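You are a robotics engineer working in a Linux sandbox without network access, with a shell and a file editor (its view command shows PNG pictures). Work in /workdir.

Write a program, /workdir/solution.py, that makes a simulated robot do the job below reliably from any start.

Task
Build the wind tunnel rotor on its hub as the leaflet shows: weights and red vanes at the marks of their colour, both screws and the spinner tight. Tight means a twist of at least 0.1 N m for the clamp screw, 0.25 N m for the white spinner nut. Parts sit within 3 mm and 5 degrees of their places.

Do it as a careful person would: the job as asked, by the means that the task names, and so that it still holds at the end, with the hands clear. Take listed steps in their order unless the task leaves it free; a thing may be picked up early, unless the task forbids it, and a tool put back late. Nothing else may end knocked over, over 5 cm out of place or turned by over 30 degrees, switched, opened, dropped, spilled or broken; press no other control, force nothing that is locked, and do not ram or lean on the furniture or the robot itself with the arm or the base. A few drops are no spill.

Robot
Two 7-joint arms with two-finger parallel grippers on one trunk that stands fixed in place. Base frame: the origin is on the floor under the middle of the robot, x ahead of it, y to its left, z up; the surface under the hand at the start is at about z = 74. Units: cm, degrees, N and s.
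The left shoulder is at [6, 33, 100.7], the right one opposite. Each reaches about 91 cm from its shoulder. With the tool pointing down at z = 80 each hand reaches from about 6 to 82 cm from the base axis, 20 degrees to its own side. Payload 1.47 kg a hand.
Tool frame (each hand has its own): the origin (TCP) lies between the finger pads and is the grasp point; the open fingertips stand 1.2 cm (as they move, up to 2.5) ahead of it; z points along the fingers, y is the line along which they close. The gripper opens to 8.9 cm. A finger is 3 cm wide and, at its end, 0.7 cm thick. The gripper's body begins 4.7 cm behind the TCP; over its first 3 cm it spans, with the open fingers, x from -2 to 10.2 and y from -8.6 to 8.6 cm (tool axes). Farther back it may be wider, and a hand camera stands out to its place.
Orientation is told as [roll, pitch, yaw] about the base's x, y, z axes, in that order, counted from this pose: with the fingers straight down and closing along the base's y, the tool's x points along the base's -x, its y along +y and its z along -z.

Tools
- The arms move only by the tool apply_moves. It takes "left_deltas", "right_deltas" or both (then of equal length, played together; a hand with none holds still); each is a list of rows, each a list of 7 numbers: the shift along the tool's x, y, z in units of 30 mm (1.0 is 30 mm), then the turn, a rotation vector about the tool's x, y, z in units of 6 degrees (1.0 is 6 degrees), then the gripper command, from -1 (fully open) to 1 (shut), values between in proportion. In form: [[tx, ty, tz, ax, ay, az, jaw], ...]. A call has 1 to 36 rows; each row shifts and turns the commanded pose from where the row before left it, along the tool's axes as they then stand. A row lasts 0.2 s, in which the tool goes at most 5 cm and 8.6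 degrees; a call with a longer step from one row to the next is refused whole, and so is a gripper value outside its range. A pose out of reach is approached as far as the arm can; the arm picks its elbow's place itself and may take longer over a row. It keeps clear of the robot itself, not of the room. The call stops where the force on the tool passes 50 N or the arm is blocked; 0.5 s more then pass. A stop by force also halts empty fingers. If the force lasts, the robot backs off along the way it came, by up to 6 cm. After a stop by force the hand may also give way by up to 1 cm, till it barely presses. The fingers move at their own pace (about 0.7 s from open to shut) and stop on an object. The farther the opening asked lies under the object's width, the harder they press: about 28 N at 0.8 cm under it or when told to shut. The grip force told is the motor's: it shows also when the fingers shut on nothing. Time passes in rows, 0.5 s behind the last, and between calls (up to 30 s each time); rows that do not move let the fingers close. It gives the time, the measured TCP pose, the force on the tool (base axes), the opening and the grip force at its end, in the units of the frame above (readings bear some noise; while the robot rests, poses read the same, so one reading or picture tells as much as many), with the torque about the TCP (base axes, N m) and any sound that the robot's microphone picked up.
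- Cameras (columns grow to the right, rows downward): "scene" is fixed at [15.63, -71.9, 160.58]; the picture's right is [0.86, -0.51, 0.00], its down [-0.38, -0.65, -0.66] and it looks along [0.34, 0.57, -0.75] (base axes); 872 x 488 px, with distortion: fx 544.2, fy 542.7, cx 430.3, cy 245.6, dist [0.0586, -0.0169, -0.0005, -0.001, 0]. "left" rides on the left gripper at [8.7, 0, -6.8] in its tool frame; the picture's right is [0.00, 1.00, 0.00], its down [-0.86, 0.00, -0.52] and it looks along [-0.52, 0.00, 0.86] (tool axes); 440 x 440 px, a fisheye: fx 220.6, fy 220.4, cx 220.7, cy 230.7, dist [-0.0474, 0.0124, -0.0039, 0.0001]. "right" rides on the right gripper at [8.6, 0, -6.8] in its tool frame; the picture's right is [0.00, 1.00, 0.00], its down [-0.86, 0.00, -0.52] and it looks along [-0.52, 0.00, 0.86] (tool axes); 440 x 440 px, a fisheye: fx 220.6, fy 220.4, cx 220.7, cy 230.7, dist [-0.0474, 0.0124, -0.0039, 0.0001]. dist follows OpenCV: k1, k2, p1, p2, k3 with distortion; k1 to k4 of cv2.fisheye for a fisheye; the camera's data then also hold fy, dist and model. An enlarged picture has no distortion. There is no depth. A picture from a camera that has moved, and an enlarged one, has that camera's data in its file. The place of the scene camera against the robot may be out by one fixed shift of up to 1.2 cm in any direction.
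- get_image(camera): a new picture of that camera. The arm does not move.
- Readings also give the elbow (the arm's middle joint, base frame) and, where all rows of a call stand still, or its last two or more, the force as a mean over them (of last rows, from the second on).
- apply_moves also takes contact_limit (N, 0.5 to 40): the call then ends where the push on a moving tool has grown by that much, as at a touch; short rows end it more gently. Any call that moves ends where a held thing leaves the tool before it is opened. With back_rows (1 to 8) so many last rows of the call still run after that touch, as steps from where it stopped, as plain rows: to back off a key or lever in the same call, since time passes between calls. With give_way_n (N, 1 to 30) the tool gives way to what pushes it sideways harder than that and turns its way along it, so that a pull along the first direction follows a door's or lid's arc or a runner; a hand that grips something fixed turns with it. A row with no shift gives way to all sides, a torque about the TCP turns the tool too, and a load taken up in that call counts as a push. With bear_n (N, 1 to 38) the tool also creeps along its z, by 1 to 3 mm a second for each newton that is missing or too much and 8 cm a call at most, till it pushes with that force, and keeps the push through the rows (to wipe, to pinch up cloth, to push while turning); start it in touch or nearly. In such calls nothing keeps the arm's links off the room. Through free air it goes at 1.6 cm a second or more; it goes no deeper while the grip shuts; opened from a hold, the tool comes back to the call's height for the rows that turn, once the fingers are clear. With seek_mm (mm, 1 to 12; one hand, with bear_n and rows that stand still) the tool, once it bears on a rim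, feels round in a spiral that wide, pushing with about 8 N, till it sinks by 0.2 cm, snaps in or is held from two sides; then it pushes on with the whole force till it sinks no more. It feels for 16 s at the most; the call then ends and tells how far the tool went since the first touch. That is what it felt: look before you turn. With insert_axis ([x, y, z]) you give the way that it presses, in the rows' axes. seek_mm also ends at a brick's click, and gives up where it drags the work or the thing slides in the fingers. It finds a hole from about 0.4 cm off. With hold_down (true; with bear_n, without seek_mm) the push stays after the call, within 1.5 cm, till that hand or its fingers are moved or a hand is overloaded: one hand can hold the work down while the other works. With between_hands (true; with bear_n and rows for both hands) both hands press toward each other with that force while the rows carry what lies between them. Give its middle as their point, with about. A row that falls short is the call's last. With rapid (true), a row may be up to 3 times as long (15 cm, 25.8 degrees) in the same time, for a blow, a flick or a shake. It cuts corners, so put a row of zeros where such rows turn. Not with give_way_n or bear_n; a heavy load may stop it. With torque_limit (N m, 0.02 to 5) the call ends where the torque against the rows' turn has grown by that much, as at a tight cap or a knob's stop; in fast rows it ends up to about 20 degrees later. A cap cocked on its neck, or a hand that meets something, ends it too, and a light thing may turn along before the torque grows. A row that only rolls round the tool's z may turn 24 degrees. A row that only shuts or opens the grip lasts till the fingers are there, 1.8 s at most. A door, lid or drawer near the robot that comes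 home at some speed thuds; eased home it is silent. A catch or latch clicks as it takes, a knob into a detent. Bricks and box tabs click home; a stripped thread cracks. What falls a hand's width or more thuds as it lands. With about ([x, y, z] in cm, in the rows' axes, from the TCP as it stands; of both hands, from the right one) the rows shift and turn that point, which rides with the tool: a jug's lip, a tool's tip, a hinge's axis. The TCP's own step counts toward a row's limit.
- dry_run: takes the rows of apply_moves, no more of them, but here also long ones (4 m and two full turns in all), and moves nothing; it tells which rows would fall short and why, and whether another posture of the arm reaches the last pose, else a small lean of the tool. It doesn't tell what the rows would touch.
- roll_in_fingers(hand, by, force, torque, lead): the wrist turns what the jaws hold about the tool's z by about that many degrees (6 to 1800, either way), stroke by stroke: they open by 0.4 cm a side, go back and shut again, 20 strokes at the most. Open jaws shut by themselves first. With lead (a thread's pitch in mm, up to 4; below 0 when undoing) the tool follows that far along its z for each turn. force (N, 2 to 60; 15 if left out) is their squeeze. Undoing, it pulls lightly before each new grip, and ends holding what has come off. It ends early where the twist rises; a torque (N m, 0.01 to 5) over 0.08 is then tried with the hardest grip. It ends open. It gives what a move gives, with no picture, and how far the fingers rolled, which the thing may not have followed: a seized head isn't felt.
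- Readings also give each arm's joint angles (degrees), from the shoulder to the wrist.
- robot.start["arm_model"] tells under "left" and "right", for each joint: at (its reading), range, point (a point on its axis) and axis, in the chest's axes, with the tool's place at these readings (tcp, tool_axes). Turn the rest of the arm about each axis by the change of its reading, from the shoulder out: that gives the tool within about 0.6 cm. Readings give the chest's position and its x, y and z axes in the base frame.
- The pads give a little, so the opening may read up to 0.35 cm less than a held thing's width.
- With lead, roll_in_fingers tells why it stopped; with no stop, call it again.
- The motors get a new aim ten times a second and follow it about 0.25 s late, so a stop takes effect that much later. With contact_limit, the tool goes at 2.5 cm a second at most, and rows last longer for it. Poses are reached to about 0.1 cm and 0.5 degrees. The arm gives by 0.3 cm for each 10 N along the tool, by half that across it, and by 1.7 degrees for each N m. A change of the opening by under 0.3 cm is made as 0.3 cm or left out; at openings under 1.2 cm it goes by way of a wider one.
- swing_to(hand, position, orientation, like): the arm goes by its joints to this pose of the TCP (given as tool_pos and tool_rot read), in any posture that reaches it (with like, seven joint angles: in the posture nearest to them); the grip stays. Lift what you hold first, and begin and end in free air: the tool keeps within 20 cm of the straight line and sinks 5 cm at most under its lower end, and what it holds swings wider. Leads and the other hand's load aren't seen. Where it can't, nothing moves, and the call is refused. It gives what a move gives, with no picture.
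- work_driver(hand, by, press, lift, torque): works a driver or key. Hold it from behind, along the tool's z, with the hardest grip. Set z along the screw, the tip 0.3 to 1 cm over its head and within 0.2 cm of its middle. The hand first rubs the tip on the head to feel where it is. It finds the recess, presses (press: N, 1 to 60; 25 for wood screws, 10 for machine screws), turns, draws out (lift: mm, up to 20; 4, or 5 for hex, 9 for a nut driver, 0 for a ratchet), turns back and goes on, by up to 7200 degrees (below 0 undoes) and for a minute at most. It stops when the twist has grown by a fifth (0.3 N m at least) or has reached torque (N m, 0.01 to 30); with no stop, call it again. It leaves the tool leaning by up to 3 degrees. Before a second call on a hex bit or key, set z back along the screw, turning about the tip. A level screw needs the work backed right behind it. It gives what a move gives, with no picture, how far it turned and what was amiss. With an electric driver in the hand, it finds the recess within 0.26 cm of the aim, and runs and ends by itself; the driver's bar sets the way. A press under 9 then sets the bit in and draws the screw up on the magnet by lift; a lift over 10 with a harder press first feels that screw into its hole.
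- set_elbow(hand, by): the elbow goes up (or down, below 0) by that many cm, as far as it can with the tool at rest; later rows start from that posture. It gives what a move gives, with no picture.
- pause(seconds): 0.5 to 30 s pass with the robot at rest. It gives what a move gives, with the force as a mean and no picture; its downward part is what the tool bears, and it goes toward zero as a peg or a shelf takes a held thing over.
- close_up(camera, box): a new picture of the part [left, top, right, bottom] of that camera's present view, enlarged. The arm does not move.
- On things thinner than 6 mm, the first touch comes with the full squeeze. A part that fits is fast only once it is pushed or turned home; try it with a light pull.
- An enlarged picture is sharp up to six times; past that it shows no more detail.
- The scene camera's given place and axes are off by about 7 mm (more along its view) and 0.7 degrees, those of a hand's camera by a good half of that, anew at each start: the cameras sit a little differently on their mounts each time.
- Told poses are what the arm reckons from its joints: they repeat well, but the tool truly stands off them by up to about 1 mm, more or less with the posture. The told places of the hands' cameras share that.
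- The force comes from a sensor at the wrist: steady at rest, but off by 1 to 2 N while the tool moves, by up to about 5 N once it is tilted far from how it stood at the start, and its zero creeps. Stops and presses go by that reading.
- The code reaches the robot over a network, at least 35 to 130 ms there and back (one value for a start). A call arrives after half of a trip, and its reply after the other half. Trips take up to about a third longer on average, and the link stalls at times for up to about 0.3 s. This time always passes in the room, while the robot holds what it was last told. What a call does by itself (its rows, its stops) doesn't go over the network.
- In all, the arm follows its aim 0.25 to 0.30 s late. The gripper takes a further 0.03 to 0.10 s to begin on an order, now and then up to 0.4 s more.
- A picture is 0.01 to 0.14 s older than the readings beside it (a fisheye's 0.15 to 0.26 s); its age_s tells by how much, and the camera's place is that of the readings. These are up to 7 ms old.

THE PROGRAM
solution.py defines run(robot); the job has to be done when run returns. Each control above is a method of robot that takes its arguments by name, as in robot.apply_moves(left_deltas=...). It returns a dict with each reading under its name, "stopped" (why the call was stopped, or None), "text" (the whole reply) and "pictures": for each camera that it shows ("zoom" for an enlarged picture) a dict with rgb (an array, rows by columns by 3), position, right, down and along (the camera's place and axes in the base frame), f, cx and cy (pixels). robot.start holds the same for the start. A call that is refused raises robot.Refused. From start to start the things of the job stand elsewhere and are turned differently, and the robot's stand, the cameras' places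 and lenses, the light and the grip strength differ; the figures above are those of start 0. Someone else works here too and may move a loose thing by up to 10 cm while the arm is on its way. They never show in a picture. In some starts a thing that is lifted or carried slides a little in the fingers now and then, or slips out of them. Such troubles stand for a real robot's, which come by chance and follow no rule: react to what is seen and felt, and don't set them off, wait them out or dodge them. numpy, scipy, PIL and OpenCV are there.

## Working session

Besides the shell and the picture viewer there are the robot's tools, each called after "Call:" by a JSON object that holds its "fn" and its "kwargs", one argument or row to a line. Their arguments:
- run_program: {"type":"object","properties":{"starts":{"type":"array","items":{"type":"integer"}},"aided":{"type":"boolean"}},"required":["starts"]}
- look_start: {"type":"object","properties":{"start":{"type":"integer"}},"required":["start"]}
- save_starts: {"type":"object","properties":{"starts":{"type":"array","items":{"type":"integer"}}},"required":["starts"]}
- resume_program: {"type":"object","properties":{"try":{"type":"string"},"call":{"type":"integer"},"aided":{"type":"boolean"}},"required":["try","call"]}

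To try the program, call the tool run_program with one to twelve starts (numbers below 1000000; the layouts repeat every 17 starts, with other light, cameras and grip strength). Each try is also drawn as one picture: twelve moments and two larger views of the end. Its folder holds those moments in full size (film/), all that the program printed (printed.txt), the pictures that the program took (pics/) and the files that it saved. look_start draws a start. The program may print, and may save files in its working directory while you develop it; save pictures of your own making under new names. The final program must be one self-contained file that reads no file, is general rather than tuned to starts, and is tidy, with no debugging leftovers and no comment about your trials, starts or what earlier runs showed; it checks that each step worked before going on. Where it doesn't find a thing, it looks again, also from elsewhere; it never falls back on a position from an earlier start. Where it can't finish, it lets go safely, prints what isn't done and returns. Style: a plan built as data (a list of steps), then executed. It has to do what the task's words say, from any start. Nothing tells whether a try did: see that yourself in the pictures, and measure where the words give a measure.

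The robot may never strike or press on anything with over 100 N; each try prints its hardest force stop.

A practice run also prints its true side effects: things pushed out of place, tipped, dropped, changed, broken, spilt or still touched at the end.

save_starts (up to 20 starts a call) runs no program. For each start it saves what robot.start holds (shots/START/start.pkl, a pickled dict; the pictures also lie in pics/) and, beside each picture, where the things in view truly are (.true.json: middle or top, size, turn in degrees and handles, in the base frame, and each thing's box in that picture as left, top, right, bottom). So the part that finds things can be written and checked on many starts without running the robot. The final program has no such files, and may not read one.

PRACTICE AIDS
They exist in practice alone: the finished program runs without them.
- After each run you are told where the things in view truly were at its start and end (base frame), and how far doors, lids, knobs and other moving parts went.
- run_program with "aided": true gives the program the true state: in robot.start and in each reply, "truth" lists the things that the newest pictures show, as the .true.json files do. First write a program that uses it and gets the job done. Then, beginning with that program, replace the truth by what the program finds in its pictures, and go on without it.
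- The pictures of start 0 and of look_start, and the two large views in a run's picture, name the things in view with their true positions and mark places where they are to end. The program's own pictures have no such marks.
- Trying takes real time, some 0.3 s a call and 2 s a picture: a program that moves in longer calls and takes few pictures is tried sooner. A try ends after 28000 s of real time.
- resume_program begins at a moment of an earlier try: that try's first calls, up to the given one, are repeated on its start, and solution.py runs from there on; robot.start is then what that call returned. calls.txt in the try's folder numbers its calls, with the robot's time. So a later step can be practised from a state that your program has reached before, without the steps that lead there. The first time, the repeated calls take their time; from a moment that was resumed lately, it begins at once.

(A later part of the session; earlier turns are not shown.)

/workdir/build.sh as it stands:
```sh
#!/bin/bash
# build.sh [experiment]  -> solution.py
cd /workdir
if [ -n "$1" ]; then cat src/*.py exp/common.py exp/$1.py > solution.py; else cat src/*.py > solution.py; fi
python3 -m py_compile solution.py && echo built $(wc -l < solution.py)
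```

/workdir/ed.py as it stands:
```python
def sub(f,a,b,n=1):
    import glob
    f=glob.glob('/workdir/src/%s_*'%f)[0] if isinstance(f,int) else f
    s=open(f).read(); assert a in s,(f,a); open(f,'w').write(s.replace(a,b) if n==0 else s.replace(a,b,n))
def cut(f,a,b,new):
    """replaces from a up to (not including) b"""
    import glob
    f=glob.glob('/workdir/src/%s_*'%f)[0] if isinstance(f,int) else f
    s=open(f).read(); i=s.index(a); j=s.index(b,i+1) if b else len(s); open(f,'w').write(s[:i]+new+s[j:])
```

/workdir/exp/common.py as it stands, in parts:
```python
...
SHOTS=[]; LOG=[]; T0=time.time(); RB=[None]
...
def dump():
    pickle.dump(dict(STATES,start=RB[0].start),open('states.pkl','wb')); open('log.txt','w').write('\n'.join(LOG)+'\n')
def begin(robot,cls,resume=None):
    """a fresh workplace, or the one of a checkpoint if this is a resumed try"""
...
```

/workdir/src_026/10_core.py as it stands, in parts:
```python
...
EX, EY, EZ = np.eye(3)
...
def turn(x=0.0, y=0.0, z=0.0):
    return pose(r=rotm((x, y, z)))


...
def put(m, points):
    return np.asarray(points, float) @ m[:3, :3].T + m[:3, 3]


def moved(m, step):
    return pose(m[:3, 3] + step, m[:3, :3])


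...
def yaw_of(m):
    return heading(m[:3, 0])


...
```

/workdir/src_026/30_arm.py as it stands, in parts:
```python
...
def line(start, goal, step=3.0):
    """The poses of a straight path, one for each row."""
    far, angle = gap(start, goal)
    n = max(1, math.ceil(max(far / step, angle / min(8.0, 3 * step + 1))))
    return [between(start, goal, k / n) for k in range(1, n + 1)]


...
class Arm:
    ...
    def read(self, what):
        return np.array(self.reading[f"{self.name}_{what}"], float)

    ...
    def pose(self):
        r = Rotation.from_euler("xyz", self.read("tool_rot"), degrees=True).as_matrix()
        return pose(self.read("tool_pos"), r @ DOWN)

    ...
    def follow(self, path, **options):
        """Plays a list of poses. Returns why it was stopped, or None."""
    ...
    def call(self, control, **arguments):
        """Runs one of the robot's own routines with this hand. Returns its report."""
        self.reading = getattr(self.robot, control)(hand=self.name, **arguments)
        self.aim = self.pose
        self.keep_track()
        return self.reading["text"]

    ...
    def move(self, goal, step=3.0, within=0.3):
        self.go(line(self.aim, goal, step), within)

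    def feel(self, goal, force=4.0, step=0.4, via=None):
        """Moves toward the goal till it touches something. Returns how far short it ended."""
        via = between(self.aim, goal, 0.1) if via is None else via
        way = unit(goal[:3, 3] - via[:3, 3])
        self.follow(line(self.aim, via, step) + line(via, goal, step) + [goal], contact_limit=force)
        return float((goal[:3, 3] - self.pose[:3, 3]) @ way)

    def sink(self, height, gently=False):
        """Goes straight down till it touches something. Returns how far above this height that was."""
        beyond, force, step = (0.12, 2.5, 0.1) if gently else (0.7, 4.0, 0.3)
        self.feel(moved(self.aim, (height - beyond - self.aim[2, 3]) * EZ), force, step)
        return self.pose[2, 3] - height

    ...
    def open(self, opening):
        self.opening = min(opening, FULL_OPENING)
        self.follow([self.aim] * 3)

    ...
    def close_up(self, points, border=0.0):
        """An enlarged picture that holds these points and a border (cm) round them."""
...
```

```bash
cd /workdir && python3 an.py 026 90 | cut -c1-220
```

```text
== 026_start32 last: tighten the spinner | seeks 2 links (8.0, 'driver', '1') elbow (108, '217')
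  453/p90 sight black vane [-0.06 -0.06] 0.13 0.48
  459/p92 handover [0.12 0.09 0.08] [-0.2 0.29 0.01] 0.41
== 026_start33 last: tighten the spinner | seeks 7 links (4.6, 'driver', '614') elbow (109, '258')
  202/p53 TROUBLE fit brass weight 1 the brass weight slipped out of the right hand
  392/p86 load2 [0.06 0.09 0.56] 2.13 0.77 1
  427/p94 sight clamp disc [-0.24 0.02] 4.79 0.11
  429/p95 sight clamp disc [-0.41 -0.33] 1.26 0.06
  429/p95 TROUBLE fit black vane 1 the clamp disc is not where it was
  560/p121 TROUBLE fit black vane 4 the black vane slipped out of the right hand
  575/p126 sight black vane [0.1 0.13] 1.07 0.39
  626/p137 load2 [-0.05 -0.1 0.09] 1.99 0.55 1
  756/p164 insert screw 0.19 [ 0.3 -0.1 -0.9] [0.06 0.25]
  797/p177 load2 [ 0.14 -0.06 0.21] 0.10 0.68 1
  872/p189 TROUBLE start the spinner on its thread the spinner slipped out of the right hand
== 026_start34 last: tighten the spinner | seeks 5 links (8.0, 'driver', '1') elbow (105, '177')
  433/p94 load2 [ 0.22 0.02 -0.2 ] 0.42 0.19 1
  433/p94 TROUBLE fit black vane 1 the black vane is not to be made out in the left hand
  652/p139 load2 [ 0.09 -0.19 0. ] 0.22 0.67 1
  671/p143 load2 [ 0.1 -0.18 -0. ] 0.09 0.70 1
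== 026_start35 last: tighten the spinner | seeks 2 links (8.0, 'driver', '1') elbow (110, '673')
  399/p88 handover [-0.14 -0.1 0.09] [2.1 0.55 1.73] 0.35
== 026_start36 last: tighten the spinner | seeks 3 links (5.5, 'driver', '458') elbow (101, '662')
  174/p50 height blue weight -0.20
  228/p59 height brass weight -0.25
  315/p68 height red vane -0.20
  504/p106 load2 [-0.13 0.05 0.92] 8.68 0.68 1
  542/p112 height clamp disc -0.20
  590/p126 load2 [-0.08 0.05 -0.22] 2.08 0.94 1
  657/p143 load2 [ 0.01 -0.02 -0.04] 0.80 0.66 1
  679/p146 height yellow ring -0.22
  697/p149 height green ring -0.24
== 026_start37 last: tighten the spinner | seeks 5 links (8.0, 'driver', '1') elbow (109, '422')
  282/p66 examined dowel pin [36.11 19.71 76.8 ] [ 5.13 5.67 -2.2 ] 90.00 0.21
  #445  left hand out of reach, approached as far as the arm can: row 7 (row 7: the arm would meet the other arm; sho
  #446  left hand out of reach, approached as far as the arm can: row 1 (row 1: the arm would meet the other arm; sho
  #447  left hand out of reach, approached as far as the arm can: row 1 (row 1: the arm would meet the other arm; sho
  #448  left hand out of reach, approached as far as the arm can: row 1 (row 1: the arm would meet the other arm; sho
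  448/p96 TROUBLE fit black vane 1 the left arm fell 4.2 cm and 4 degrees short
  707/p154 load2 [ 0.12 -0.19 0.11] 0.24 0.61 1
  732/p158 sight yellow ring [ 0.1 -0.08] 1.46 0.46
  742/p161 load2 [-0.12 0.07 -0.12] 0.86 0.97 1
  763/p163 sight green ring [0.06 0.02] 0.65 0.47
  780/p165 sight spinner [-0.44 0.01] 0.42 0.07
  780/p165 TROUBLE start the spinner on its thread the spinner is not where it was
  789/p168 examined spinner [ 54.62 -52.62 76.8 ]
== 026_start38 last: tighten the spinner | seeks 10 links (8.0, 'driver', '1') elbow (113, '461')
  417/p89 load2 [-0.06 0.06 0.09] 1.03 0.71 1
  465/p99 load2 [-0.08 0.04 0.14] 0.78 0.70 1
  663/p139 aim [-0.02 0.02] [-0.06 0.02] 0.23
  663/p139 TROUBLE tighten screw 2 the screw is not in its hole
  692/p147 aim [-0.1 0.07] [-0.07 -0.06] 0.35
== 026_start39 last: tighten the spinner | seeks 7 links (4.7, 'driver', '484') elbow (106, '353')
  #314 stopped in row 1 (left hand): the arm was blocked; the commanded pose is now the measured one left joints allo
  507/p101 TROUBLE fit black vane 5 the fingers closed to 0.0 cm, which is not the black vane's width
  654/p133 insert screw -0.09 [-1. 0.3 -0.5] [-0.06 0.14]
  705/p146 load2 [ 0.08 -0.11 0.09] 0.32 0.65 1
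  718/p148 sight yellow ring [ 0.09 -0.07] 0.56 0.44
  727/p151 load2 [-0.13 0.05 -0.05] 1.68 0.79 1
  745/p153 sight green ring [0. 0.16] 0.25 0.46
  #777 heard: thud, thud, thud 
  785/p157 TROUBLE tighten the spinner the spinner is not tight; its top is -0.7 cm off its height
  792/p157 TROUBLE tighten the spinner the spinner is not tight; its top is -0.7 cm off its height
  800/p157 TROUBLE tighten the spinner the spinner is not tight; its top is -0.7 cm off its height
  913/p188 TROUBLE tighten the spinner the spinner is not tight; its top is -0.7 cm off its height
  920/p188 TROUBLE tighten the spinner the spinner is not tight; its top is -0.7 cm off its height
  932/p188 TROUBLE tighten the spinner the spinner is not tight; its top is -0.7 cm off its height
  945/p188 TROUBLE tighten the spinner the spinner is not tight; its top is -0.7 cm off its height
  1054/p219 TROUBLE tighten the spinner the spinner is not tight; its top is -0.7 cm off its height
  1061/p219 TROUBLE tighten the spinner the spinner is not tight; its top is -0.7 cm off its height
  1073/p219 TROUBLE tighten the spinner the spinner is not tight; its top is -0.7 cm off its height
== 026_start40 last: tighten the spinner | seeks 1 links (0.8, 'driver', '486') elbow (107, '401')
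  80/p23 no clear way -0.10
  487/p98 TROUBLE fit black vane 6 the right forearm has no room on the way to the black vane
  637/p134 load2 [-0.02 -0.16 0.23] 0.28 0.65 1
== 026_start41 last: tighten the spinner | seeks 5 links (2.6, 'driver', '612') elbow (106, '398')
  399/p84 sight clamp disc [-0.09 0.02] 0.16 0.48
  491/p102 load2 [-0.06 0.06 -0.1 ] 2.50 0.78 1
  558/p115 sight black vane [-0.08 -0.09] 0.42 0.49
  599/p124 TROUBLE fit clamp disc 1 the clamp disc slipped out of the right hand
  623/p132 load2 [0.06 0.04 0.43] 4.36 0.74 1
  657/p139 TROUBLE fit screw 1 the fingers closed to 0.0 cm, which is not the screw's width
  703/p147 insert screw 0.32 [0.2 0.2 1. ] [0.07 0.15]
  705/p147 insert screw -0.19 [0.4 1.1 0.8] [-0.08 0.25]
  772/p164 sight yellow ring [-0.02 -0.03] 1.39 0.42
== 026_start42 last: tighten the spinner | seeks 2 links (4.9, 'driver', '494') elbow (107, '551')
== 026_start43 last: tighten the spinner | seeks 6 links (8.0, 'driver', '1') elbow (110, '225')
```

```bash
cd /workdir && grep -h "#776\|#777" runs/026_start39/log.txt | cut -c1-900; for f in runs/02[3-6]_start*/log.txt; do echo -n "$(echo $f | cut -d/ -f2) "; grep -A1 "insert spinner" $f | sed -E 's/^\[[^]]*\] insert spinner//; s/.*roll_.*0\.4\} //; s/ r\[[^]]*\]//; s/ T\[[^]]*\]//; s/ q\[[^]]*\]//; s/stops so far: [0-9]+ \|//' | cut -c1-150 | tr '\n' ' '; echo; done; ls runs/026_start39 runs/026_start39/film
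```

```text
   #776 apply r 7 {'contact_limit': 4.0} p[60.34, -12.74, 90.61] r[-0.2, -0.1, -36.5] F[-2.5, 0.3, -3.2] T[-0.01, -0.15, -0.03] w5.31 g27.1 q[8, 25, 16, 95, -8, 61, -118] stopped in row 5 (right hand): the force on the tool changed by as much as was asked; the commanded pose now lies on the row's line, as far along as the tool got right joints allow a turn about the tool's z of: [310.0, -60.0] | stops so far: 1 | stopped in row 5 (right hand): the force on the tool changed by as much as was asked; the commanded pose now lies on the row's line, as far along as the tool got
   #777 roll_ r 0 {'hand': 'right', 'by': 540, 'lead': 1.5, 'torque': 0.4} p[60.51, -12.81, 90.54] r[0.1, 0.4, -146.7] F[-0.1, 0.1, 0.2] T[0.22, 0.1, -0.12] w0.97 g27.7 q[18, 24, 2, 96, -1, 60, -12] the grip shut on nothing heard: thud, thud, thud | stops so far: 1 | fingers rolled: 290.0 | strokes: 2 | stopped: the grip shut on nothing
023_start1 
024_start1 
024_start11  -0.07 [ 0.2 -2.  -1.7] [ 0.07 -0.25] p[46.86, -5.97, 90.36] F[-0.6, 0.3, -0.4] w6.72 g0.1   fingers rolled: 540.0 | strokes: 4 
024_start13 
024_start14 
024_start15  -0.09 [ 0.8  0.6 -4.1] [ 0.01 -0.04] p[57.02, -8.04, 90.4] F[-0.8, 0.0, 0.2] w6.67 g0.0  fingers rolled: 540.0 | strokes: 4 
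024_start16  0.02 [ 0.7 -0.5  0.3] [-0.01  0.04] p[50.73, -1.84, 90.64] F[0.1, -0.3, 0.8] w6.65 g0.1  fingers rolled: 540.0 | strokes: 4 
024_start2 
024_start3  -0.05 [ 0.1 -0.7 -0.7] [0.07 0.01] p[50.96, -15.88, 90.5] F[-0.3, -0.3, -1.4] w6.6 g0.1  fingers rolled: 540.0 | strokes: 4 
024_start5 
024_start6  -0.11 [ 0.8  0.2 -0.4] [0.04 0.05] p[60.28, -10.65, 90.42] F[0.5, -0.1, -0.6] w6.67 g0.0  fingers rolled: 540.0 | strokes: 4 
024_start7  -0.03 [ 2.7  2.4 -0.7] [0.08 0.07] p[49.06, -6.27, 90.51] F[0.4, 0.1, -0.2] w6.63 g0.0  hardest press of base, trunk or arm so far: 56 N |  fingers rolled: 540.0 | strokes: 4 
024_start8  -0.12 [-0.3 -1.1  0.3] [0.04 0.01] p[52.56, -27.21, 90.5] F[0.1, -1.2, -0.1] w6.8 g0.1  fingers rolled: 540.0 | strokes: 4 
025_start17  -0.05 [ 0.6 -0.6  0.5] [ 0.05 -0.01] p[54.42, -6.16, 90.47] F[0.6, -0.6, -0.2] w6.68 g0.1  fingers rolled: 540.0 | strokes: 4 
025_start18  -0.13 [ 0.  -0.3  0.5] [ 0.05 -0.06] p[56.31, -15.54, 90.5] F[-0.2, 0.0, 0.3] w6.64 g0.1  fingers rolled: 540.0 | strokes: 4 
025_start19  -0.04 [ 0.8 -0.5  0. ] [ 0.06 -0.01] p[56.86, 6.61, 90.53] F[0.5, -0.1, -0.5] w6.68 g0.0  fingers rolled: 540.0 | strokes: 4 
025_start22  -0.07 [2.7 0.8 0.7] [ 0.05 -0.08] p[60.45, -12.87, 90.46] F[-0.4, 1.0, 0.7] w6.68 g0.1  fingers rolled: 540.0 | strokes: 4 
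025_start23  -0.12 [ 0.8 -0.5 -0.1] [0.03 0.04] p[60.19, -10.51, 90.43] F[0.1, -1.1, 0.2] w6.76 g0.0  fingers rolled: 540.0 | strokes: 4 
025_start24  -0.12 [ 1.4 -0.2  1.2] [-0.03  0.04] p[49.11, -6.42, 90.55] F[1.0, -0.5, 0.8] w6.69 g0.1  fingers rolled: 540.0 | strokes: 4 
025_start25  -0.04 [ 1.  -0.8  0.8] [0.09 0.05] p[52.5, -27.14, 90.46] F[1.0, -0.5, 0.0] w6.8 g0.0  fingers rolled: 540.0 | strokes: 4 
025_start26  -0.08 [ 0.3 -0.5 -0.2] [ 0.07 -0.02] p[49.45, -11.44, 90.46] F[-0.3, -0.2, -0.8] w6.59 g0.0  fingers rolled: 540.0 | strokes: 4 
025_start27  0.03 [ 0.  -0.4  0.8] [0.04 0.05] p[50.02, -12.07, 90.64] F[0.2, -0.4, 1.1] w6.8 g0.0  fingers rolled: 540.0 | strokes: 4 
025_start29 
025_start30  -0.08 [ 0.1 -0.7  0.1] [0.   0.01] p[56.43, -9.05, 90.45] F[0.2, -0.7, 0.3] w6.8 g0.1  fingers rolled: 540.0 | strokes: 4 
025_start31 
026_start32  -0.13 [ 0.3 -0.1  0.3] [0.05 0.03] p[57.04, -8.01, 90.44] F[0.1, -0.2, -0.2] w6.64 g0.1  fingers rolled: 540.0 | strokes: 4 
026_start33  -0.12 [ 1.3 -0.8  0. ] [ 0.06 -0.  ] p[50.62, -1.88, 90.47] F[1.1, -1.3, -0.6] w6.65 g0.2  fingers rolled: 540.0 | strokes: 4 
026_start34  0.01 [0.4 1.  0.4] [ 0.03 -0.01] p[54.45, -6.19, 90.34] F[0.4, 1.6, 0.3] w6.66 g0.0  fingers rolled: 540.0 | strokes: 4 
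026_start35  -0.10 [0.2 0.  0.3] [0.02 0.  ] p[56.37, -15.65, 90.45] F[0.0, 0.2, 0.7] w6.69 g0.1  fingers rolled: 540.0 | strokes: 4 
026_start36  -0.05 [ 0.3 -0.7  0.4] [0.02 0.05] p[56.85, 6.62, 90.58] F[0.2, -0.9, -0.2] w6.64 g0.0  fingers rolled: 540.0 | strokes: 4 
026_start37  -0.09 [0.6 0.3 0.8] [ 0.04 -0.07] p[50.93, -15.8, 90.42] F[0.0, 0.7, 0.4] w6.64 g0.0  fingers rolled: 540.0 | strokes: 4 
026_start38  -0.07 [-0.3  0.5  0.6] [0.01 0.01] p[49.59, -9.7, 90.45] F[0.0, 0.8, 0.6] w6.62 g0.1  fingers rolled: 540.0 | strokes: 4 
026_start39  -0.10 [-2.5  0.3 -3.2] [-0.06  0.03] p[60.51, -12.81, 90.54] F[-0.1, 0.1, 0.2] w0.97 g27.7 the grip shut on nothing heard: thud, thud, thud |  fingers rolled: 290.0 | strokes: 2 | stopped 
026_start40  -0.10 [ 1.2  1.  -3.7] [-0.04 -0.01] p[60.25, -10.6, 90.89] F[-0.1, -0.1, -0.3] w6.73 g0.0  fingers rolled: 540.0 | strokes: 4 
026_start41  -0.09 [-0.1 -0.1  0.9] [-0.03  0.06] p[49.09, -6.39, 90.43] F[-0.2, 0.1, 0.6] w6.65 g0.0  fingers rolled: 540.0 | strokes: 4 
026_start42  -0.09 [ 0.5 -1.1  0.5] [ 0.09 -0.  ] p[52.52, -27.15, 90.35] F[0.3, -1.1, 0.6] w6.8 g0.0  fingers rolled: 540.0 | strokes: 4 
026_start43  -0.07 [ 0.3  0.6 -0.1] [ 0.07 -0.  ] p[49.37, -11.36, 90.38] F[-0.1, 0.7, -0.6] w6.61 g0.1  fingers rolled: 540.0 | strokes: 4 
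runs/026_start39:
calls.txt
film
film.png
log.txt
pics
printed.txt
shots.pkl
solution.py
states.pkl

runs/026_start39/film:
00_0s.png
01_57s.png
02_146s.png
03_265s.png
04_413s.png
05_643s.png
06_985s.png
07_1219s.png
08_1505s.png
09_1854s.png
10_2527s.png
11_2942s.png
```

View /workdir/runs/026_start39/film.png

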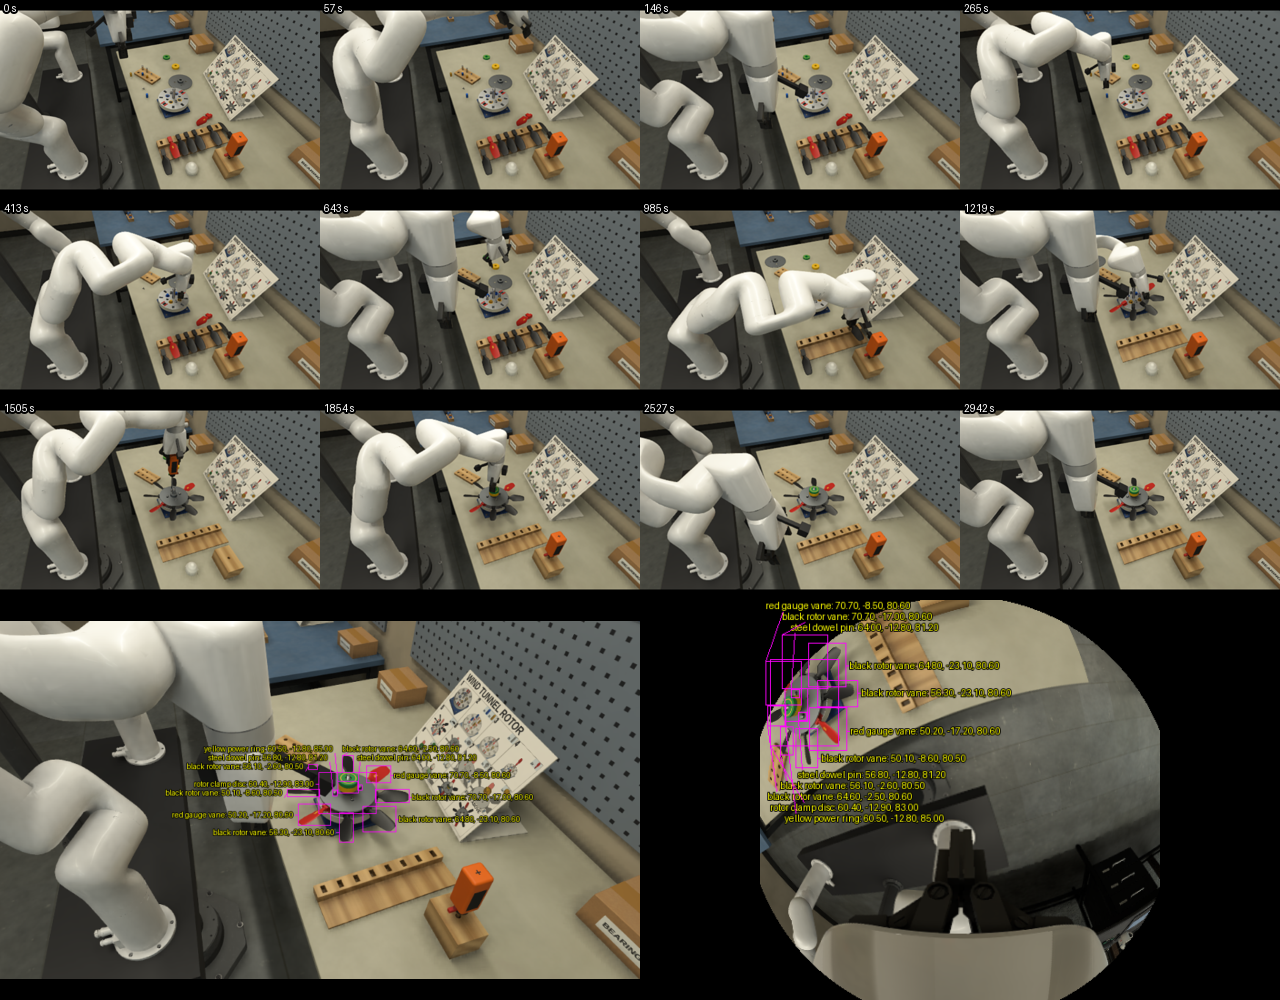

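```bash
cd /workdir; for r in 026_start40 024_start15 026_start32; do grep -B1 -A9 "insert spinner" runs/$r/log.txt | sed -E 's/ q\[[^]]*\]//; s/right joints allow[^|]*\|//; s/stops so far: [0-9]+//' | cut -c1-290; echo; done; ls exp; grep -l "roll_in" exp/*
```

```text
   #708 apply r 7 {'contact_limit': 4.0} p[60.19, -10.8, 90.55] r[-0.1, -0.1, 80.9] F[1.2, 1.0, -3.7] T[-0.01, -0.05, -0.02] w5.37 g27.3 stopped in row 5 (right hand): the force on the tool changed by as much as was asked; the commanded pose now lies on the row's line, as far along as the 
[708 1594s r1669 p145] insert spinner -0.10 [ 1.2  1.  -3.7] [-0.04 -0.01]
   #709 roll_ r 0 {'hand': 'right', 'by': 540, 'lead': 1.5, 'torque': 0.4} p[60.25, -10.6, 90.89] r[0.4, -0.5, 80.6] F[-0.1, -0.1, -0.3] T[0.01, 0.0, -0.01] w6.73 g0.0  fingers rolled: 540.0 | strokes: 4
   #710 apply r 6 {} p[60.25, -10.6, 98.46] r[0.3, -0.5, 80.6] F[0.0, 0.1, -0.1] T[0.0, 0.01, -0.02] w6.73 g0.0  right joints allow a turn about the tool's z of: [60.0, -310.0]
[710 1634s r1705 p145] STEP tighten the spinner
   #711 apply r 2 {} p[60.24, -10.68, 97.85] r[0.3, 0.0, 80.6] F[0.1, 0.1, 0.2] T[0.0, 0.03, -0.02] w6.73 g0.1  right joints allow a turn about the tool's z of: [60.0, -320.0]
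   #712 apply r 17 {'contact_limit': 4.0} p[60.25, -10.7, 90.35] r[-0.1, 0.0, 80.6] F[0.1, 0.0, 0.1] T[0.0, 0.03, -0.02] w6.73 g0.0  right joints allow a turn about the tool's z of: [60.0, -330.0]
   #713 roll_ r 0 {'hand': 'right', 'by': 1800, 'lead': 1.5, 'torque': 0.4} p[60.18, -10.66, 90.08] r[0.0, 0.1, 40.2] F[0.0, -0.1, 0.1] T[0.03, 0.01, -0.02] w6.63 g0.1  fingers rolled: 940.0 | strokes: 6
   #714 roll_ r 0 {'hand': 'right', 'by': 1800, 'lead': 1.5, 'torque': 0.4} p[60.24, -10.61, 89.8] r[-0.1, 0.1, -119.3] F[-0.3, 0.0, -0.1] T[0.01, -0.04, -0.01] w6.66 g0.0 the twist at the wrist rose to the torque asked for fingers rolled: 745.0 | strokes: 7 | stopped: the twist at the wri
   #715 apply r 5 {} p[60.22, -10.66, 97.34] r[0.0, 0.2, -119.2] F[-0.4, 0.0, -0.2] T[0.03, -0.04, -0.02] w6.66 g0.1  right joints allow a turn about the tool's z of: [220.0, -150.0]
   #716 apply r 22 {} p[60.19, -10.66, 97.72] r[0.1, 0.0, 80.9] F[-0.2, 0.1, -0.1] T[-0.01, -0.02, -0.01] w0.0 g22.7  right joints allow a turn about the tool's z of: [60.0, -310.0]

   #733 apply r 7 {'contact_limit': 4.0} p[57.05, -8.05, 90.62] r[-0.1, 0.0, -30.7] F[0.8, 0.6, -4.1] T[0.0, -0.13, -0.02] w5.34 g27.3 stopped in row 5 (right hand): the force on the tool changed by as much as was asked; the commanded pose now lies on the row's line, as far along as the to
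[733 1604s r1826 p140] insert spinner -0.09 [ 0.8  0.6 -4.1] [ 0.01 -0.04]
   #734 roll_ r 0 {'hand': 'right', 'by': 540, 'lead': 1.5, 'torque': 0.4} p[57.02, -8.04, 90.4] r[-0.5, -0.3, 149.4] F[-0.8, 0.0, 0.2] T[0.02, -0.16, -0.02] w6.67 g0.0  fingers rolled: 540.0 | strokes: 4
   #735 apply r 5 {} p[57.03, -8.11, 97.95] r[-0.6, -0.3, 149.4] F[-0.4, -0.2, 0.2] T[0.04, -0.09, -0.01] w6.67 g0.0  right joints allow a turn about the tool's z of: [120.0, -240.0]
[735 1636s r1853 p140] STEP tighten the spinner
   #736 apply r 23 {} p[33.01, -44.96, 114.01] r[0.0, -0.3, 159.9] F[-0.6, -0.1, 0.1] T[0.03, -0.12, -0.01] w6.67 g0.1  right joints allow a turn about the tool's z of: [260.0, -260.0]
   #737 swing r 0  p[33.01, -45.03, 113.93] r[0.1, 0.1, 159.9] F[-0.4, -0.2, 0.0] T[0.04, -0.1, -0.01] w6.67 g0.0  
   #738 apply l 28 {} p[56.87, -7.92, 97.7] r[0.1, 0.2, -91.1] F[-0.3, 0.4, 1.0] T[-0.03, -0.06, 0.01] w6.79 g0.1  left joints allow a turn about the tool's z of: [320.0, -40.0]
   #739 apply l 2 {} p[56.92, -7.95, 97.74] r[0.1, 0.2, -91.1] F[-0.4, 0.3, 0.9] T[-0.02, -0.07, 0.0] w6.79 g0.0  left joints allow a turn about the tool's z of: [320.0, -40.0]
   #740 apply l 17 {'contact_limit': 4.0} p[56.94, -7.93, 90.27] r[-0.1, 0.0, -90.8] F[-0.3, 0.2, 0.9] T[-0.02, -0.06, 0.02] w6.79 g0.0  left joints allow a turn about the tool's z of: [330.0, -40.0]
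   #741 roll_ l 0 {'hand': 'left', 'by': 1800, 'lead': 1.5, 'torque': 0.4} p[56.98, -8.05, 89.97] r[0.2, 0.3, -41.3] F[-0.2, -0.2, 1.2] T[0.04, -0.04, 0.0] w6.67 g0.1  fingers rolled: 1210.0 | strokes: 7

   #692 apply r 7 {'contact_limit': 4.0} p[56.97, -8.01, 90.63] r[-0.1, 0.1, -30.7] F[0.3, -0.1, 0.3] T[0.06, 0.03, 0.0] w5.32 g27.6 stopped in row 6 (right hand): the force on the tool changed by as much as was asked; the commanded pose now lies on the row's line, as far along as the tool
[692 1508s r1573 p137] insert spinner -0.13 [ 0.3 -0.1  0.3] [0.05 0.03]
   #693 roll_ r 0 {'hand': 'right', 'by': 540, 'lead': 1.5, 'torque': 0.4} p[57.04, -8.01, 90.44] r[0.1, 0.2, 148.8] F[0.1, -0.2, -0.2] T[0.02, 0.04, 0.0] w6.64 g0.1  fingers rolled: 540.0 | strokes: 4
   #694 apply r 5 {} p[57.02, -7.99, 97.92] r[0.1, 0.2, 148.7] F[0.2, -0.6, -0.8] T[0.07, 0.06, 0.0] w6.64 g0.1  right joints allow a turn about the tool's z of: [120.0, -260.0]
[694 1540s r1603 p137] STEP tighten the spinner
   #695 apply r 19 {} p[32.88, -45.0, 113.85] r[-0.1, -0.1, 160.0] F[0.2, -0.3, -0.3] T[0.03, 0.06, 0.0] w6.64 g0.0  right joints allow a turn about the tool's z of: [260.0, -260.0]
   #696 swing r 0  p[32.97, -45.01, 113.99] r[-0.1, -0.1, 160.0] F[0.1, -0.6, -0.1] T[0.07, 0.04, 0.01] w6.64 g0.1  
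   #697 apply l 24 {} p[57.1, -8.03, 97.83] r[0.1, 0.1, -90.8] F[-0.2, 0.5, 0.4] T[-0.08, 0.0, 0.02] w6.76 g0.0  left joints allow a turn about the tool's z of: [320.0, -40.0]
   #698 apply l 17 {'contact_limit': 4.0} p[57.1, -7.99, 90.41] r[0.1, 0.0, -90.8] F[-0.4, 0.0, 0.8] T[0.0, -0.05, 0.03] w6.76 g0.1  left joints allow a turn about the tool's z of: [330.0, -40.0]
   #699 roll_ l 0 {'hand': 'left', 'by': 1800, 'lead': 1.5, 'torque': 0.4} p[57.05, -8.05, 89.95] r[0.1, -0.6, -41.3] F[-0.4, 0.5, 0.1] T[-0.08, -0.04, 0.02] w6.68 g0.1  fingers rolled: 1210.0 | strokes: 7
   #700 roll_ l 0 {'hand': 'left', 'by': 1800, 'lead': 1.5, 'torque': 0.4} p[57.05, -8.04, 89.79] r[0.2, 0.6, 91.7] F[-0.2, 0.3, 0.1] T[-0.04, -0.01, 0.02] w6.68 g0.0 the twist at the wrist rose to the torque asked for fingers rolled: 454.0 | strokes: 5 | stopped: the twist at the wrist ro

common.py
full.py
geo1.py
mot1.py
phys1.py
phys2.py
phys3.py
proto.txt
stock.py
surv1.py
exp/phys3.py
```

```bash
cd /workdir && sed -n 773,779p runs/026_start39/calls.txt | cut -c1-700; cat > exp/sp1.py <<'E'
def run(robot):
    w=begin(robot,Job,'026_start39'); a=w.arms[1]; a.aim=a.pose; a.opening=0; a.load=None; r=a.robot
    def say(t): print(t,a.pose[:3,3],round(yaw_of(a.pose)),a.read('force'),a.read('wrist_torque'),a.width,(a.reading['stopped'] or '')[:50],[l for l in a.reading['text'].split('\n') if 'heard' in l or 'rolled' in l])
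    def pic(): a.close_up(put(a.pose,[(0,0,1)]),5)
    say('start')
    try:
        a.sink(90.71); say('sink')
        a.call('roll_in_fingers',by=170,lead=1.5,torque=.4); say('roll'); pic()
        a.call('roll_in_fingers',by=170,lead=1.5,torque=.4); say('roll'); pic()
    finally:
        dump(); pickle.dump(SHOTS,open('shots.pkl','wb'))
E
./build.sh sp1
```

```text
773 1770.2 s apply_moves
774 1771.3 s apply_moves
775 1772.4 s apply_moves
776 1774.1 s apply_moves
777 1796.6 s roll_in_fingers
778 1798.4 s apply_moves
779 1802.8 s apply_moves
built 2524
```

Call:
{"fn": "resume_program", "kwargs": {
  "try": "026_start39",
  "call": 775
}}

```text
start 39: the program ran to its end; ended at 1799 s after 5 calls; force stops 0; side effects: none; picture: runs/027_start39/film.png
truly, at the start (base frame, cm): brass balance weight middle [43.3, 22.0, 75.4], turned -14.0 degrees; brass balance weight middle [52.8, 15.1, 76.0], turned -60.0 degrees; blue balance weight middle [50.7, 18.7, 76.0], turned -60.0 degrees; blue balance weight middle [48.2, -1.3, 75.4], turned -54.0 degrees; steel dowel pin middle [52.2, 24.5, 76.8], turned -60.0 degrees; steel dowel pin middle [54.3, 20.9, 76.8], turned -60.0 degrees; black rotor vane middle [58.6, -39.7, 76.6], turned -90.0 degrees; black rotor vane middle [71.2, -39.5, 76.6], turned -90.0 degrees; red gauge vane middle [50.2, -39.7, 76.6], turned -90.0 degrees; black rotor vane middle [62.8, -39.6, 76.6], turned -90.0 degrees; black rotor vane middle [79.1, -37.4, 74.9], turned 87.0 degrees; black rotor vane middle [54.4, -39.7, 76.6], turned -90.0 degrees; red gauge vane middle [71.9, -27.6, 75.1], turned -163.0 degrees; black rotor vane middle [44.9, -44.5, 75.2], turned -91.0 degrees; rotor clamp disc middle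 [72.5, 5.5, 75.0], turned 77.0 degrees; yellow power ring middle [75.5, 21.6, 74.9], turned 35.0 degrees
truly, at the end (base frame, cm): brass balance weight middle [63.0, -15.3, 80.4], turned -143.0 degrees; brass balance weight middle [58.0, -15.4, 80.4], turned 37.0 degrees; blue balance weight middle [57.9, -10.3, 80.4], turned -81.0 degrees; blue balance weight middle [63.0, -10.3, 80.4], turned 165.0 degrees; steel dowel pin middle [56.8, -12.8, 81.2], turned 9.0 degrees; steel dowel pin middle [64.0, -12.8, 81.2], turned -20.0 degrees; black rotor vane middle [56.1, -2.6, 80.5], turned 113.0 degrees; black rotor vane middle [56.3, -23.1, 80.6], turned -112.0 degrees; red gauge vane middle [50.2, -17.2, 80.6], turned -156.0 degrees; black rotor vane middle [64.6, -2.5, 80.6], turned 68.0 degrees; black rotor vane middle [70.7, -17.0, 80.6], turned -22.0 degrees; black rotor vane middle [50.1, -8.6, 80.5], turned 158.0 degrees; red gauge vane middle [70.7, -8.5, 80.6], turned 23.0 degrees; black rotor vane middle [64.8, -23.1, 80.6], turned -67.0 degrees; rotor clamp disc middle [60.4, -12.9, 83.0], turned -90.0 degrees; yellow power ring middle [60.5, -12.8, 85.0], turned 6.0 degrees
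start [ 60.36 -12.75  91.48] 144 [ 0.  -0.4 -0.6] [ 0.08 -0.02 -0.03] 5.36  []
sink [ 60.37 -12.76  90.65] 144 [-0.6 -0.6  0.5] [ 0.09 -0.12 -0.05] 5.29 stopped in row 6 (right hand): the force on the to []
roll [ 60.53 -12.91  90.59] -27 [0.1 0.3 0.6] [-0.01  0.   -0.02] 6.65  ['fingers rolled: 170.0']
roll [ 60.42 -12.75  90.55] -76 [-0.2  0.2  0. ] [ 0.   -0.06 -0.02] 6.67  ['fingers rolled: 170.0']
```

```bash
cd /workdir && python3 - <<'E'
from ed import *
cut('exp/sp1.py','        a.sink(90.71)','    finally','''        top=a.pose
        for k in range(3):
            a.sink(90.71); say('sink')
            for j in range(6):
                a.follow([moved(a.aim,.1*EZ)]*2); say(' up')
            a.move(top)
        a.sink(90.71); say('sink')
        a.follow([moved(a.aim,(.04,0,.13))]*2); say('prestress')
        a.call('roll_in_fingers',by=540,lead=1.5,torque=.4); say('roll'); pic()
''')
E
./build.sh sp1
```

```text
built 2530
```

Call:
{"fn": "resume_program", "kwargs": {
  "try": "026_start39",
  "call": 775
}}

```text
start 39: the program ran to its end; ended at 1832 s after 28 calls; force stops 0; side effects: none; picture: runs/028_start39/film.png
truly, at the start (base frame, cm): brass balance weight middle [43.3, 22.0, 75.4], turned -14.0 degrees; brass balance weight middle [52.8, 15.1, 76.0], turned -60.0 degrees; blue balance weight middle [50.7, 18.7, 76.0], turned -60.0 degrees; blue balance weight middle [48.2, -1.3, 75.4], turned -54.0 degrees; steel dowel pin middle [52.2, 24.5, 76.8], turned -60.0 degrees; steel dowel pin middle [54.3, 20.9, 76.8], turned -60.0 degrees; black rotor vane middle [58.6, -39.7, 76.6], turned -90.0 degrees; black rotor vane middle [71.2, -39.5, 76.6], turned -90.0 degrees; red gauge vane middle [50.2, -39.7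, 76.6], turned -90.0 degrees; black rotor vane middle [62.8, -39.6, 76.6], turned -90.0 degrees; black rotor vane middle [79.1, -37.4, 74.9], turned 87.0 degrees; black rotor vane middle [54.4, -39.7, 76.6], turned -90.0 degrees; red gauge vane middle [71.9, -27.6, 75.1], turned -163.0 degrees; black rotor vane middle [44.9, -44.5, 75.2], turned -91.0 degrees; rotor clamp disc middle [72.5, 5.5, 75.0], turned 77.0 degrees; yellow power ring middle [75.5, 21.6, 74.9], turned 35.0 degrees
truly, at the end (base frame, cm): steel dowel pin middle [56.8, -12.8, 81.2], turned 9.0 degrees; steel dowel pin middle [64.0, -12.8, 81.2], turned -20.0 degrees; black rotor vane middle [56.1, -2.6, 80.5], turned 113.0 degrees; black rotor vane middle [56.3, -23.1, 80.6], turned -112.0 degrees; red gauge vane middle [50.2, -17.2, 80.6], turned -156.0 degrees; black rotor vane middle [64.6, -2.5, 80.6], turned 68.0 degrees; black rotor vane middle [70.7, -17.0, 80.6], turned -22.0 degrees; black rotor vane middle [50.1, -8.6, 80.5], turned 158.0 degrees; red gauge vane middle [70.7, -8.5, 80.6], turned 23.0 degrees; black rotor vane middle [64.8, -23.1, 80.6], turned -67.0 degrees; rotor clamp disc middle [60.4, -12.9, 83.0], turned -90.0 degrees; yellow power ring middle [60.5, -12.8, 85.0], turned 6.0 degrees; green radio ring middle [60.5, -12.9, 86.5], turned -84.0 degrees; clamp screw middle [60.5, -16.4, 82.1], turned -17.0 degrees; clamp screw middle [60.4, -9.2, 82.1], turned 22.0 degrees; white spinner nut middle [60.4, -12.8, 90.7], turned -47.0 degrees
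start [ 60.36 -12.75  91.48] 144 [ 0.  -0.4 -0.6] [ 0.08 -0.02 -0.03] 5.36  []
sink [ 60.37 -12.76  90.65] 144 [-0.6 -0.6  0.5] [ 0.09 -0.12 -0.05] 5.29 stopped in row 6 (right hand): the force on the to []
 up [ 60.37 -12.76  90.65] 144 [ 0.1 -0.4 -2.1] [ 0.11 -0.13 -0.05] 5.29  []
 up [ 60.39 -12.76  90.9 ] 144 [ 0.3 -0.3 -0.6] [ 0.07  0.03 -0.03] 5.29  []
 up [ 60.37 -12.76  90.94] 144 [ 0.1 -0.3 -0.2] [ 0.07  0.   -0.03] 5.29  []
 up [ 60.39 -12.77  91.03] 144 [-0.2 -0.5 -0.5] [ 0.11 -0.04 -0.02] 5.29  []
 up [ 60.39 -12.75  91.12] 144 [-0.2  0.  -0.4] [ 0.03 -0.05 -0.02] 5.29  []
 up [ 60.42 -12.77  91.2 ] 144 [ 0.   0.2 -0.5] [ 0.   -0.01 -0.02] 5.29  []
sink [ 60.36 -12.78  90.66] 144 [-0.3  0.   0.8] [ 0.   -0.05 -0.02] 5.29 stopped in row 6 (right hand): the force on the to []
 up [ 60.36 -12.78  90.66] 144 [ 0.4  0.3 -1.7] [ 0.02 -0.07 -0.02] 5.29  []
 up [ 60.34 -12.77  90.88] 144 [-0.5  0.   0. ] [ 0.04 -0.07 -0.02] 5.29  []
 up [ 60.34 -12.72  90.99] 144 [-0.1 -0.3 -0.5] [ 0.08 -0.03 -0.03] 5.29  []
 up [ 60.35 -12.73  91.04] 144 [ 0.  -0.5 -0.9] [ 0.1  -0.02 -0.02] 5.29  []
 up [ 60.35 -12.75  91.12] 144 [-0.5 -0.4 -0.9] [ 0.09 -0.09 -0.03] 5.29  []
 up [ 60.36 -12.7   91.24] 144 [-0.1 -0.1 -0.5] [ 0.04 -0.05 -0.03] 5.29  []
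sink [ 60.37 -12.77  90.66] 144 [-0.1 -0.3  0.4] [ 0.04 -0.06 -0.05] 5.29 stopped in row 5 (right hand): the force on the to []
 up [ 60.37 -12.77  90.66] 144 [ 0.5  0.2 -2.1] [ 0.01 -0.07 -0.04] 5.29  []
 up [ 60.4  -12.75  90.91] 144 [ 0.   0.2 -0.7] [ 0.   -0.02 -0.04] 5.29  []
 up [ 60.39 -12.76  90.95] 144 [ 0.4  0.2 -0.6] [ 0.    0.04 -0.03] 5.29  []
 up [ 60.39 -12.76  91.04] 144 [ 0.3  0.  -0.3] [ 0.04  0.03 -0.03] 5.29  []
 up [ 60.4  -12.74  91.13] 144 [-0.3  0.3 -0.6] [-0.02 -0.07 -0.03] 5.29  []
 up [ 60.4  -12.77  91.26] 144 [-0.1  0.  -0.4] [ 0.03 -0.05 -0.03] 5.29  []
sink [ 60.37 -12.77  90.68] 144 [-0.1 -0.3  0.5] [ 0.04  0.04 -0.04] 5.29 stopped in row 5 (right hand): the force on the to []
prestress [ 60.37 -12.77  90.68] 144 [-1.1 -2.4 -1.1] [ 0.05  0.   -0.02] 5.29  []
roll [ 60.46 -12.82  90.48] -37 [-0.1  0.1  0.5] [ 0.01 -0.03 -0.03] 6.6  ['fingers rolled: 540.0']
```

```bash
cd /workdir && python3 - <<'E'
from ed import *
cut('exp/sp1.py','        top=a.pose','    finally','''        top=a.pose
        for T in (30,60,90,120):
            a.sink(90.71); say('sink')
            if T==30: a.follow([moved(a.aim,(.04,0,.25))]*2); say('off')
            a.follow([a.aim]*3+line(a.aim,a.aim@turn(z=T)),bear_n=4); say('turn %d'%T); print(a.reading['text'].split('chest axes')[1][50:]); a.aim=a.pose
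            print('short',a.feel(moved(a.aim,.8*EZ),6,.2)); say('pull')
        a.call('roll_in_fingers',by=540,lead=1.5,torque=.4); say('roll'); pic()
''')
E
./build.sh sp1
```

```text
built 2528
```

Call:
{"fn": "resume_program", "kwargs": {
  "try": "026_start39",
  "call": 775
}}

```text
start 39: the program ran to its end; ended at 1847 s after 15 calls; force stops 0; side effects: none; picture: runs/029_start39/film.png
truly, at the start (base frame, cm): brass balance weight middle [43.3, 22.0, 75.4], turned -14.0 degrees; brass balance weight middle [52.8, 15.1, 76.0], turned -60.0 degrees; blue balance weight middle [50.7, 18.7, 76.0], turned -60.0 degrees; blue balance weight middle [48.2, -1.3, 75.4], turned -54.0 degrees; steel dowel pin middle [52.2, 24.5, 76.8], turned -60.0 degrees; steel dowel pin middle [54.3, 20.9, 76.8], turned -60.0 degrees; black rotor vane middle [58.6, -39.7, 76.6], turned -90.0 degrees; black rotor vane middle [71.2, -39.5, 76.6], turned -90.0 degrees; red gauge vane middle [50.2, -39.7, 76.6], turned -90.0 degrees; black rotor vane middle [62.8, -39.6, 76.6], turned -90.0 degrees; black rotor vane middle [79.1, -37.4, 74.9], turned 87.0 degrees; black rotor vane middle [54.4, -39.7, 76.6], turned -90.0 degrees; red gauge vane middle [71.9, -27.6, 75.1], turned -163.0 degrees; black rotor vane middle [44.9, -44.5, 75.2], turned -91.0 degrees; rotor clamp disc middle [72.5, 5.5, 75.0], turned 77.0 degrees; yellow power ring middle [75.5, 21.6, 74.9], turned 35.0 degrees
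truly, at the end (base frame, cm): steel dowel pin middle [56.8, -12.8, 81.2], turned 9.0 degrees; steel dowel pin middle [64.0, -12.8, 81.2], turned -20.0 degrees; black rotor vane middle [56.1, -2.6, 80.5], turned 113.0 degrees; black rotor vane middle [56.3, -23.1, 80.6], turned -112.0 degrees; red gauge vane middle [50.2, -17.2, 80.6], turned -156.0 degrees; black rotor vane middle [64.6, -2.5, 80.6], turned 68.0 degrees; black rotor vane middle [70.7, -17.0, 80.6], turned -22.0 degrees; black rotor vane middle [50.1, -8.6, 80.5], turned 158.0 degrees; red gauge vane middle [70.7, -8.5, 80.6], turned 23.0 degrees; black rotor vane middle [64.8, -23.1, 80.6], turned -67.0 degrees; rotor clamp disc middle [60.4, -12.9, 83.0], turned -90.0 degrees; yellow power ring middle [60.5, -12.8, 85.0], turned 6.0 degrees; green radio ring middle [60.5, -12.9, 86.5], turned -84.0 degrees; clamp screw middle [60.5, -16.4, 82.1], turned -17.0 degrees; clamp screw middle [60.4, -9.2, 82.1], turned 22.0 degrees; white spinner nut middle [60.4, -12.8, 90.5], turned 14.0 degrees
start [ 60.36 -12.75  91.48] 144 [ 0.  -0.4 -0.6] [ 0.08 -0.02 -0.03] 5.36  []
sink [ 60.43 -12.8   90.66] 144 [-0.3 -0.9  0.6] [ 0.11 -0.08 -0.06] 5.36 stopped in row 6 (right hand): the force on the to []
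off [ 60.41 -12.8   90.88] 144 [-0.3  0.  -0.4] [ 0.04 -0.06 -0.03] 5.36  []
turn 30 [ 60.42 -12.77  90.7 ] 114 [0.2 0.8 2.6] [0.06 0.1  0.03] 5.36  []
0.0, 1.0]]
stops so far: 1
short 0.7999999999999972
pull [ 60.42 -12.77  90.7 ] 114 [0.4 0.2 0.1] [ 0.11 -0.03  0.01] 5.36 stopped in row 5 (right hand): the force on the to []
sink [ 60.42 -12.77  90.7 ] 114 [0.4 0.3 0.2] [0.1  0.02 0.01] 5.36 stopped in row 4 (right hand): the force on the to []
turn 60 [ 60.5  -12.78  90.63] 54 [2.2 1.7 2.4] [ 0.03 -0.08  0.02] 5.36  []
001, 1.0]]
stops so far: 1
short 0.7999999999999972
pull [ 60.5  -12.78  90.63] 54 [-0.3  0.7  0.4] [ 0.07 -0.18  0.01] 5.36 stopped in row 5 (right hand): the force on the to []
sink [ 60.5  -12.78  90.63] 54 [-0.4  0.2  0.6] [ 0.05 -0.16  0.01] 5.36 stopped in row 2 (right hand): the force on the to []
turn 90 [ 60.5  -12.85  90.61] -37 [ 0.5 -0.2  4.9] [-0.04  0.08  0.01] 5.31  []
0.0, 1.0]]
stops so far: 1
short 0.7999999999999972
pull [ 60.5  -12.85  90.61] -37 [1.2 0.3 0.9] [-0.01 -0.03 -0.01] 5.31 stopped in row 5 (right hand): the force on the to []
sink [ 60.5  -12.85  90.61] -37 [0.7 0.3 0.9] [-0.01 -0.04 -0.04] 5.31 stopped in row 4 (right hand): the force on the to []
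turn 120 [ 60.4  -12.87  90.56] -157 [-2.7  0.5  3.8] [-0.06 -0.06  0.02] 5.31  []
0.0, 1.0]]
stops so far: 1
short 0.7999999999999972
pull [ 60.4  -12.87  90.56] -157 [-1.9  0.9 -1.8] [-0.07  0.01 -0.03] 5.31 stopped in row 6 (right hand): the force on the to []
roll [ 60.42 -12.87  90.51] 23 [ 0.3 -0.4  0. ] [ 0.07  0.02 -0.03] 6.72  ['fingers rolled: 540.0']
```

```bash
cd /workdir && python3 - <<'E'
from ed import *
cut('exp/sp1.py','        top=a.pose','    finally','''        top=a.pose
        a.sink(90.71); say('sink')
        a.follow([moved(a.aim,(.04,-.03,.15))]*2); say('pulling')
        a.call('roll_in_fingers',by=540,lead=1.5,torque=.4); say('roll'); pic()
''')
E
./build.sh sp1
```

```text
built 2525
```

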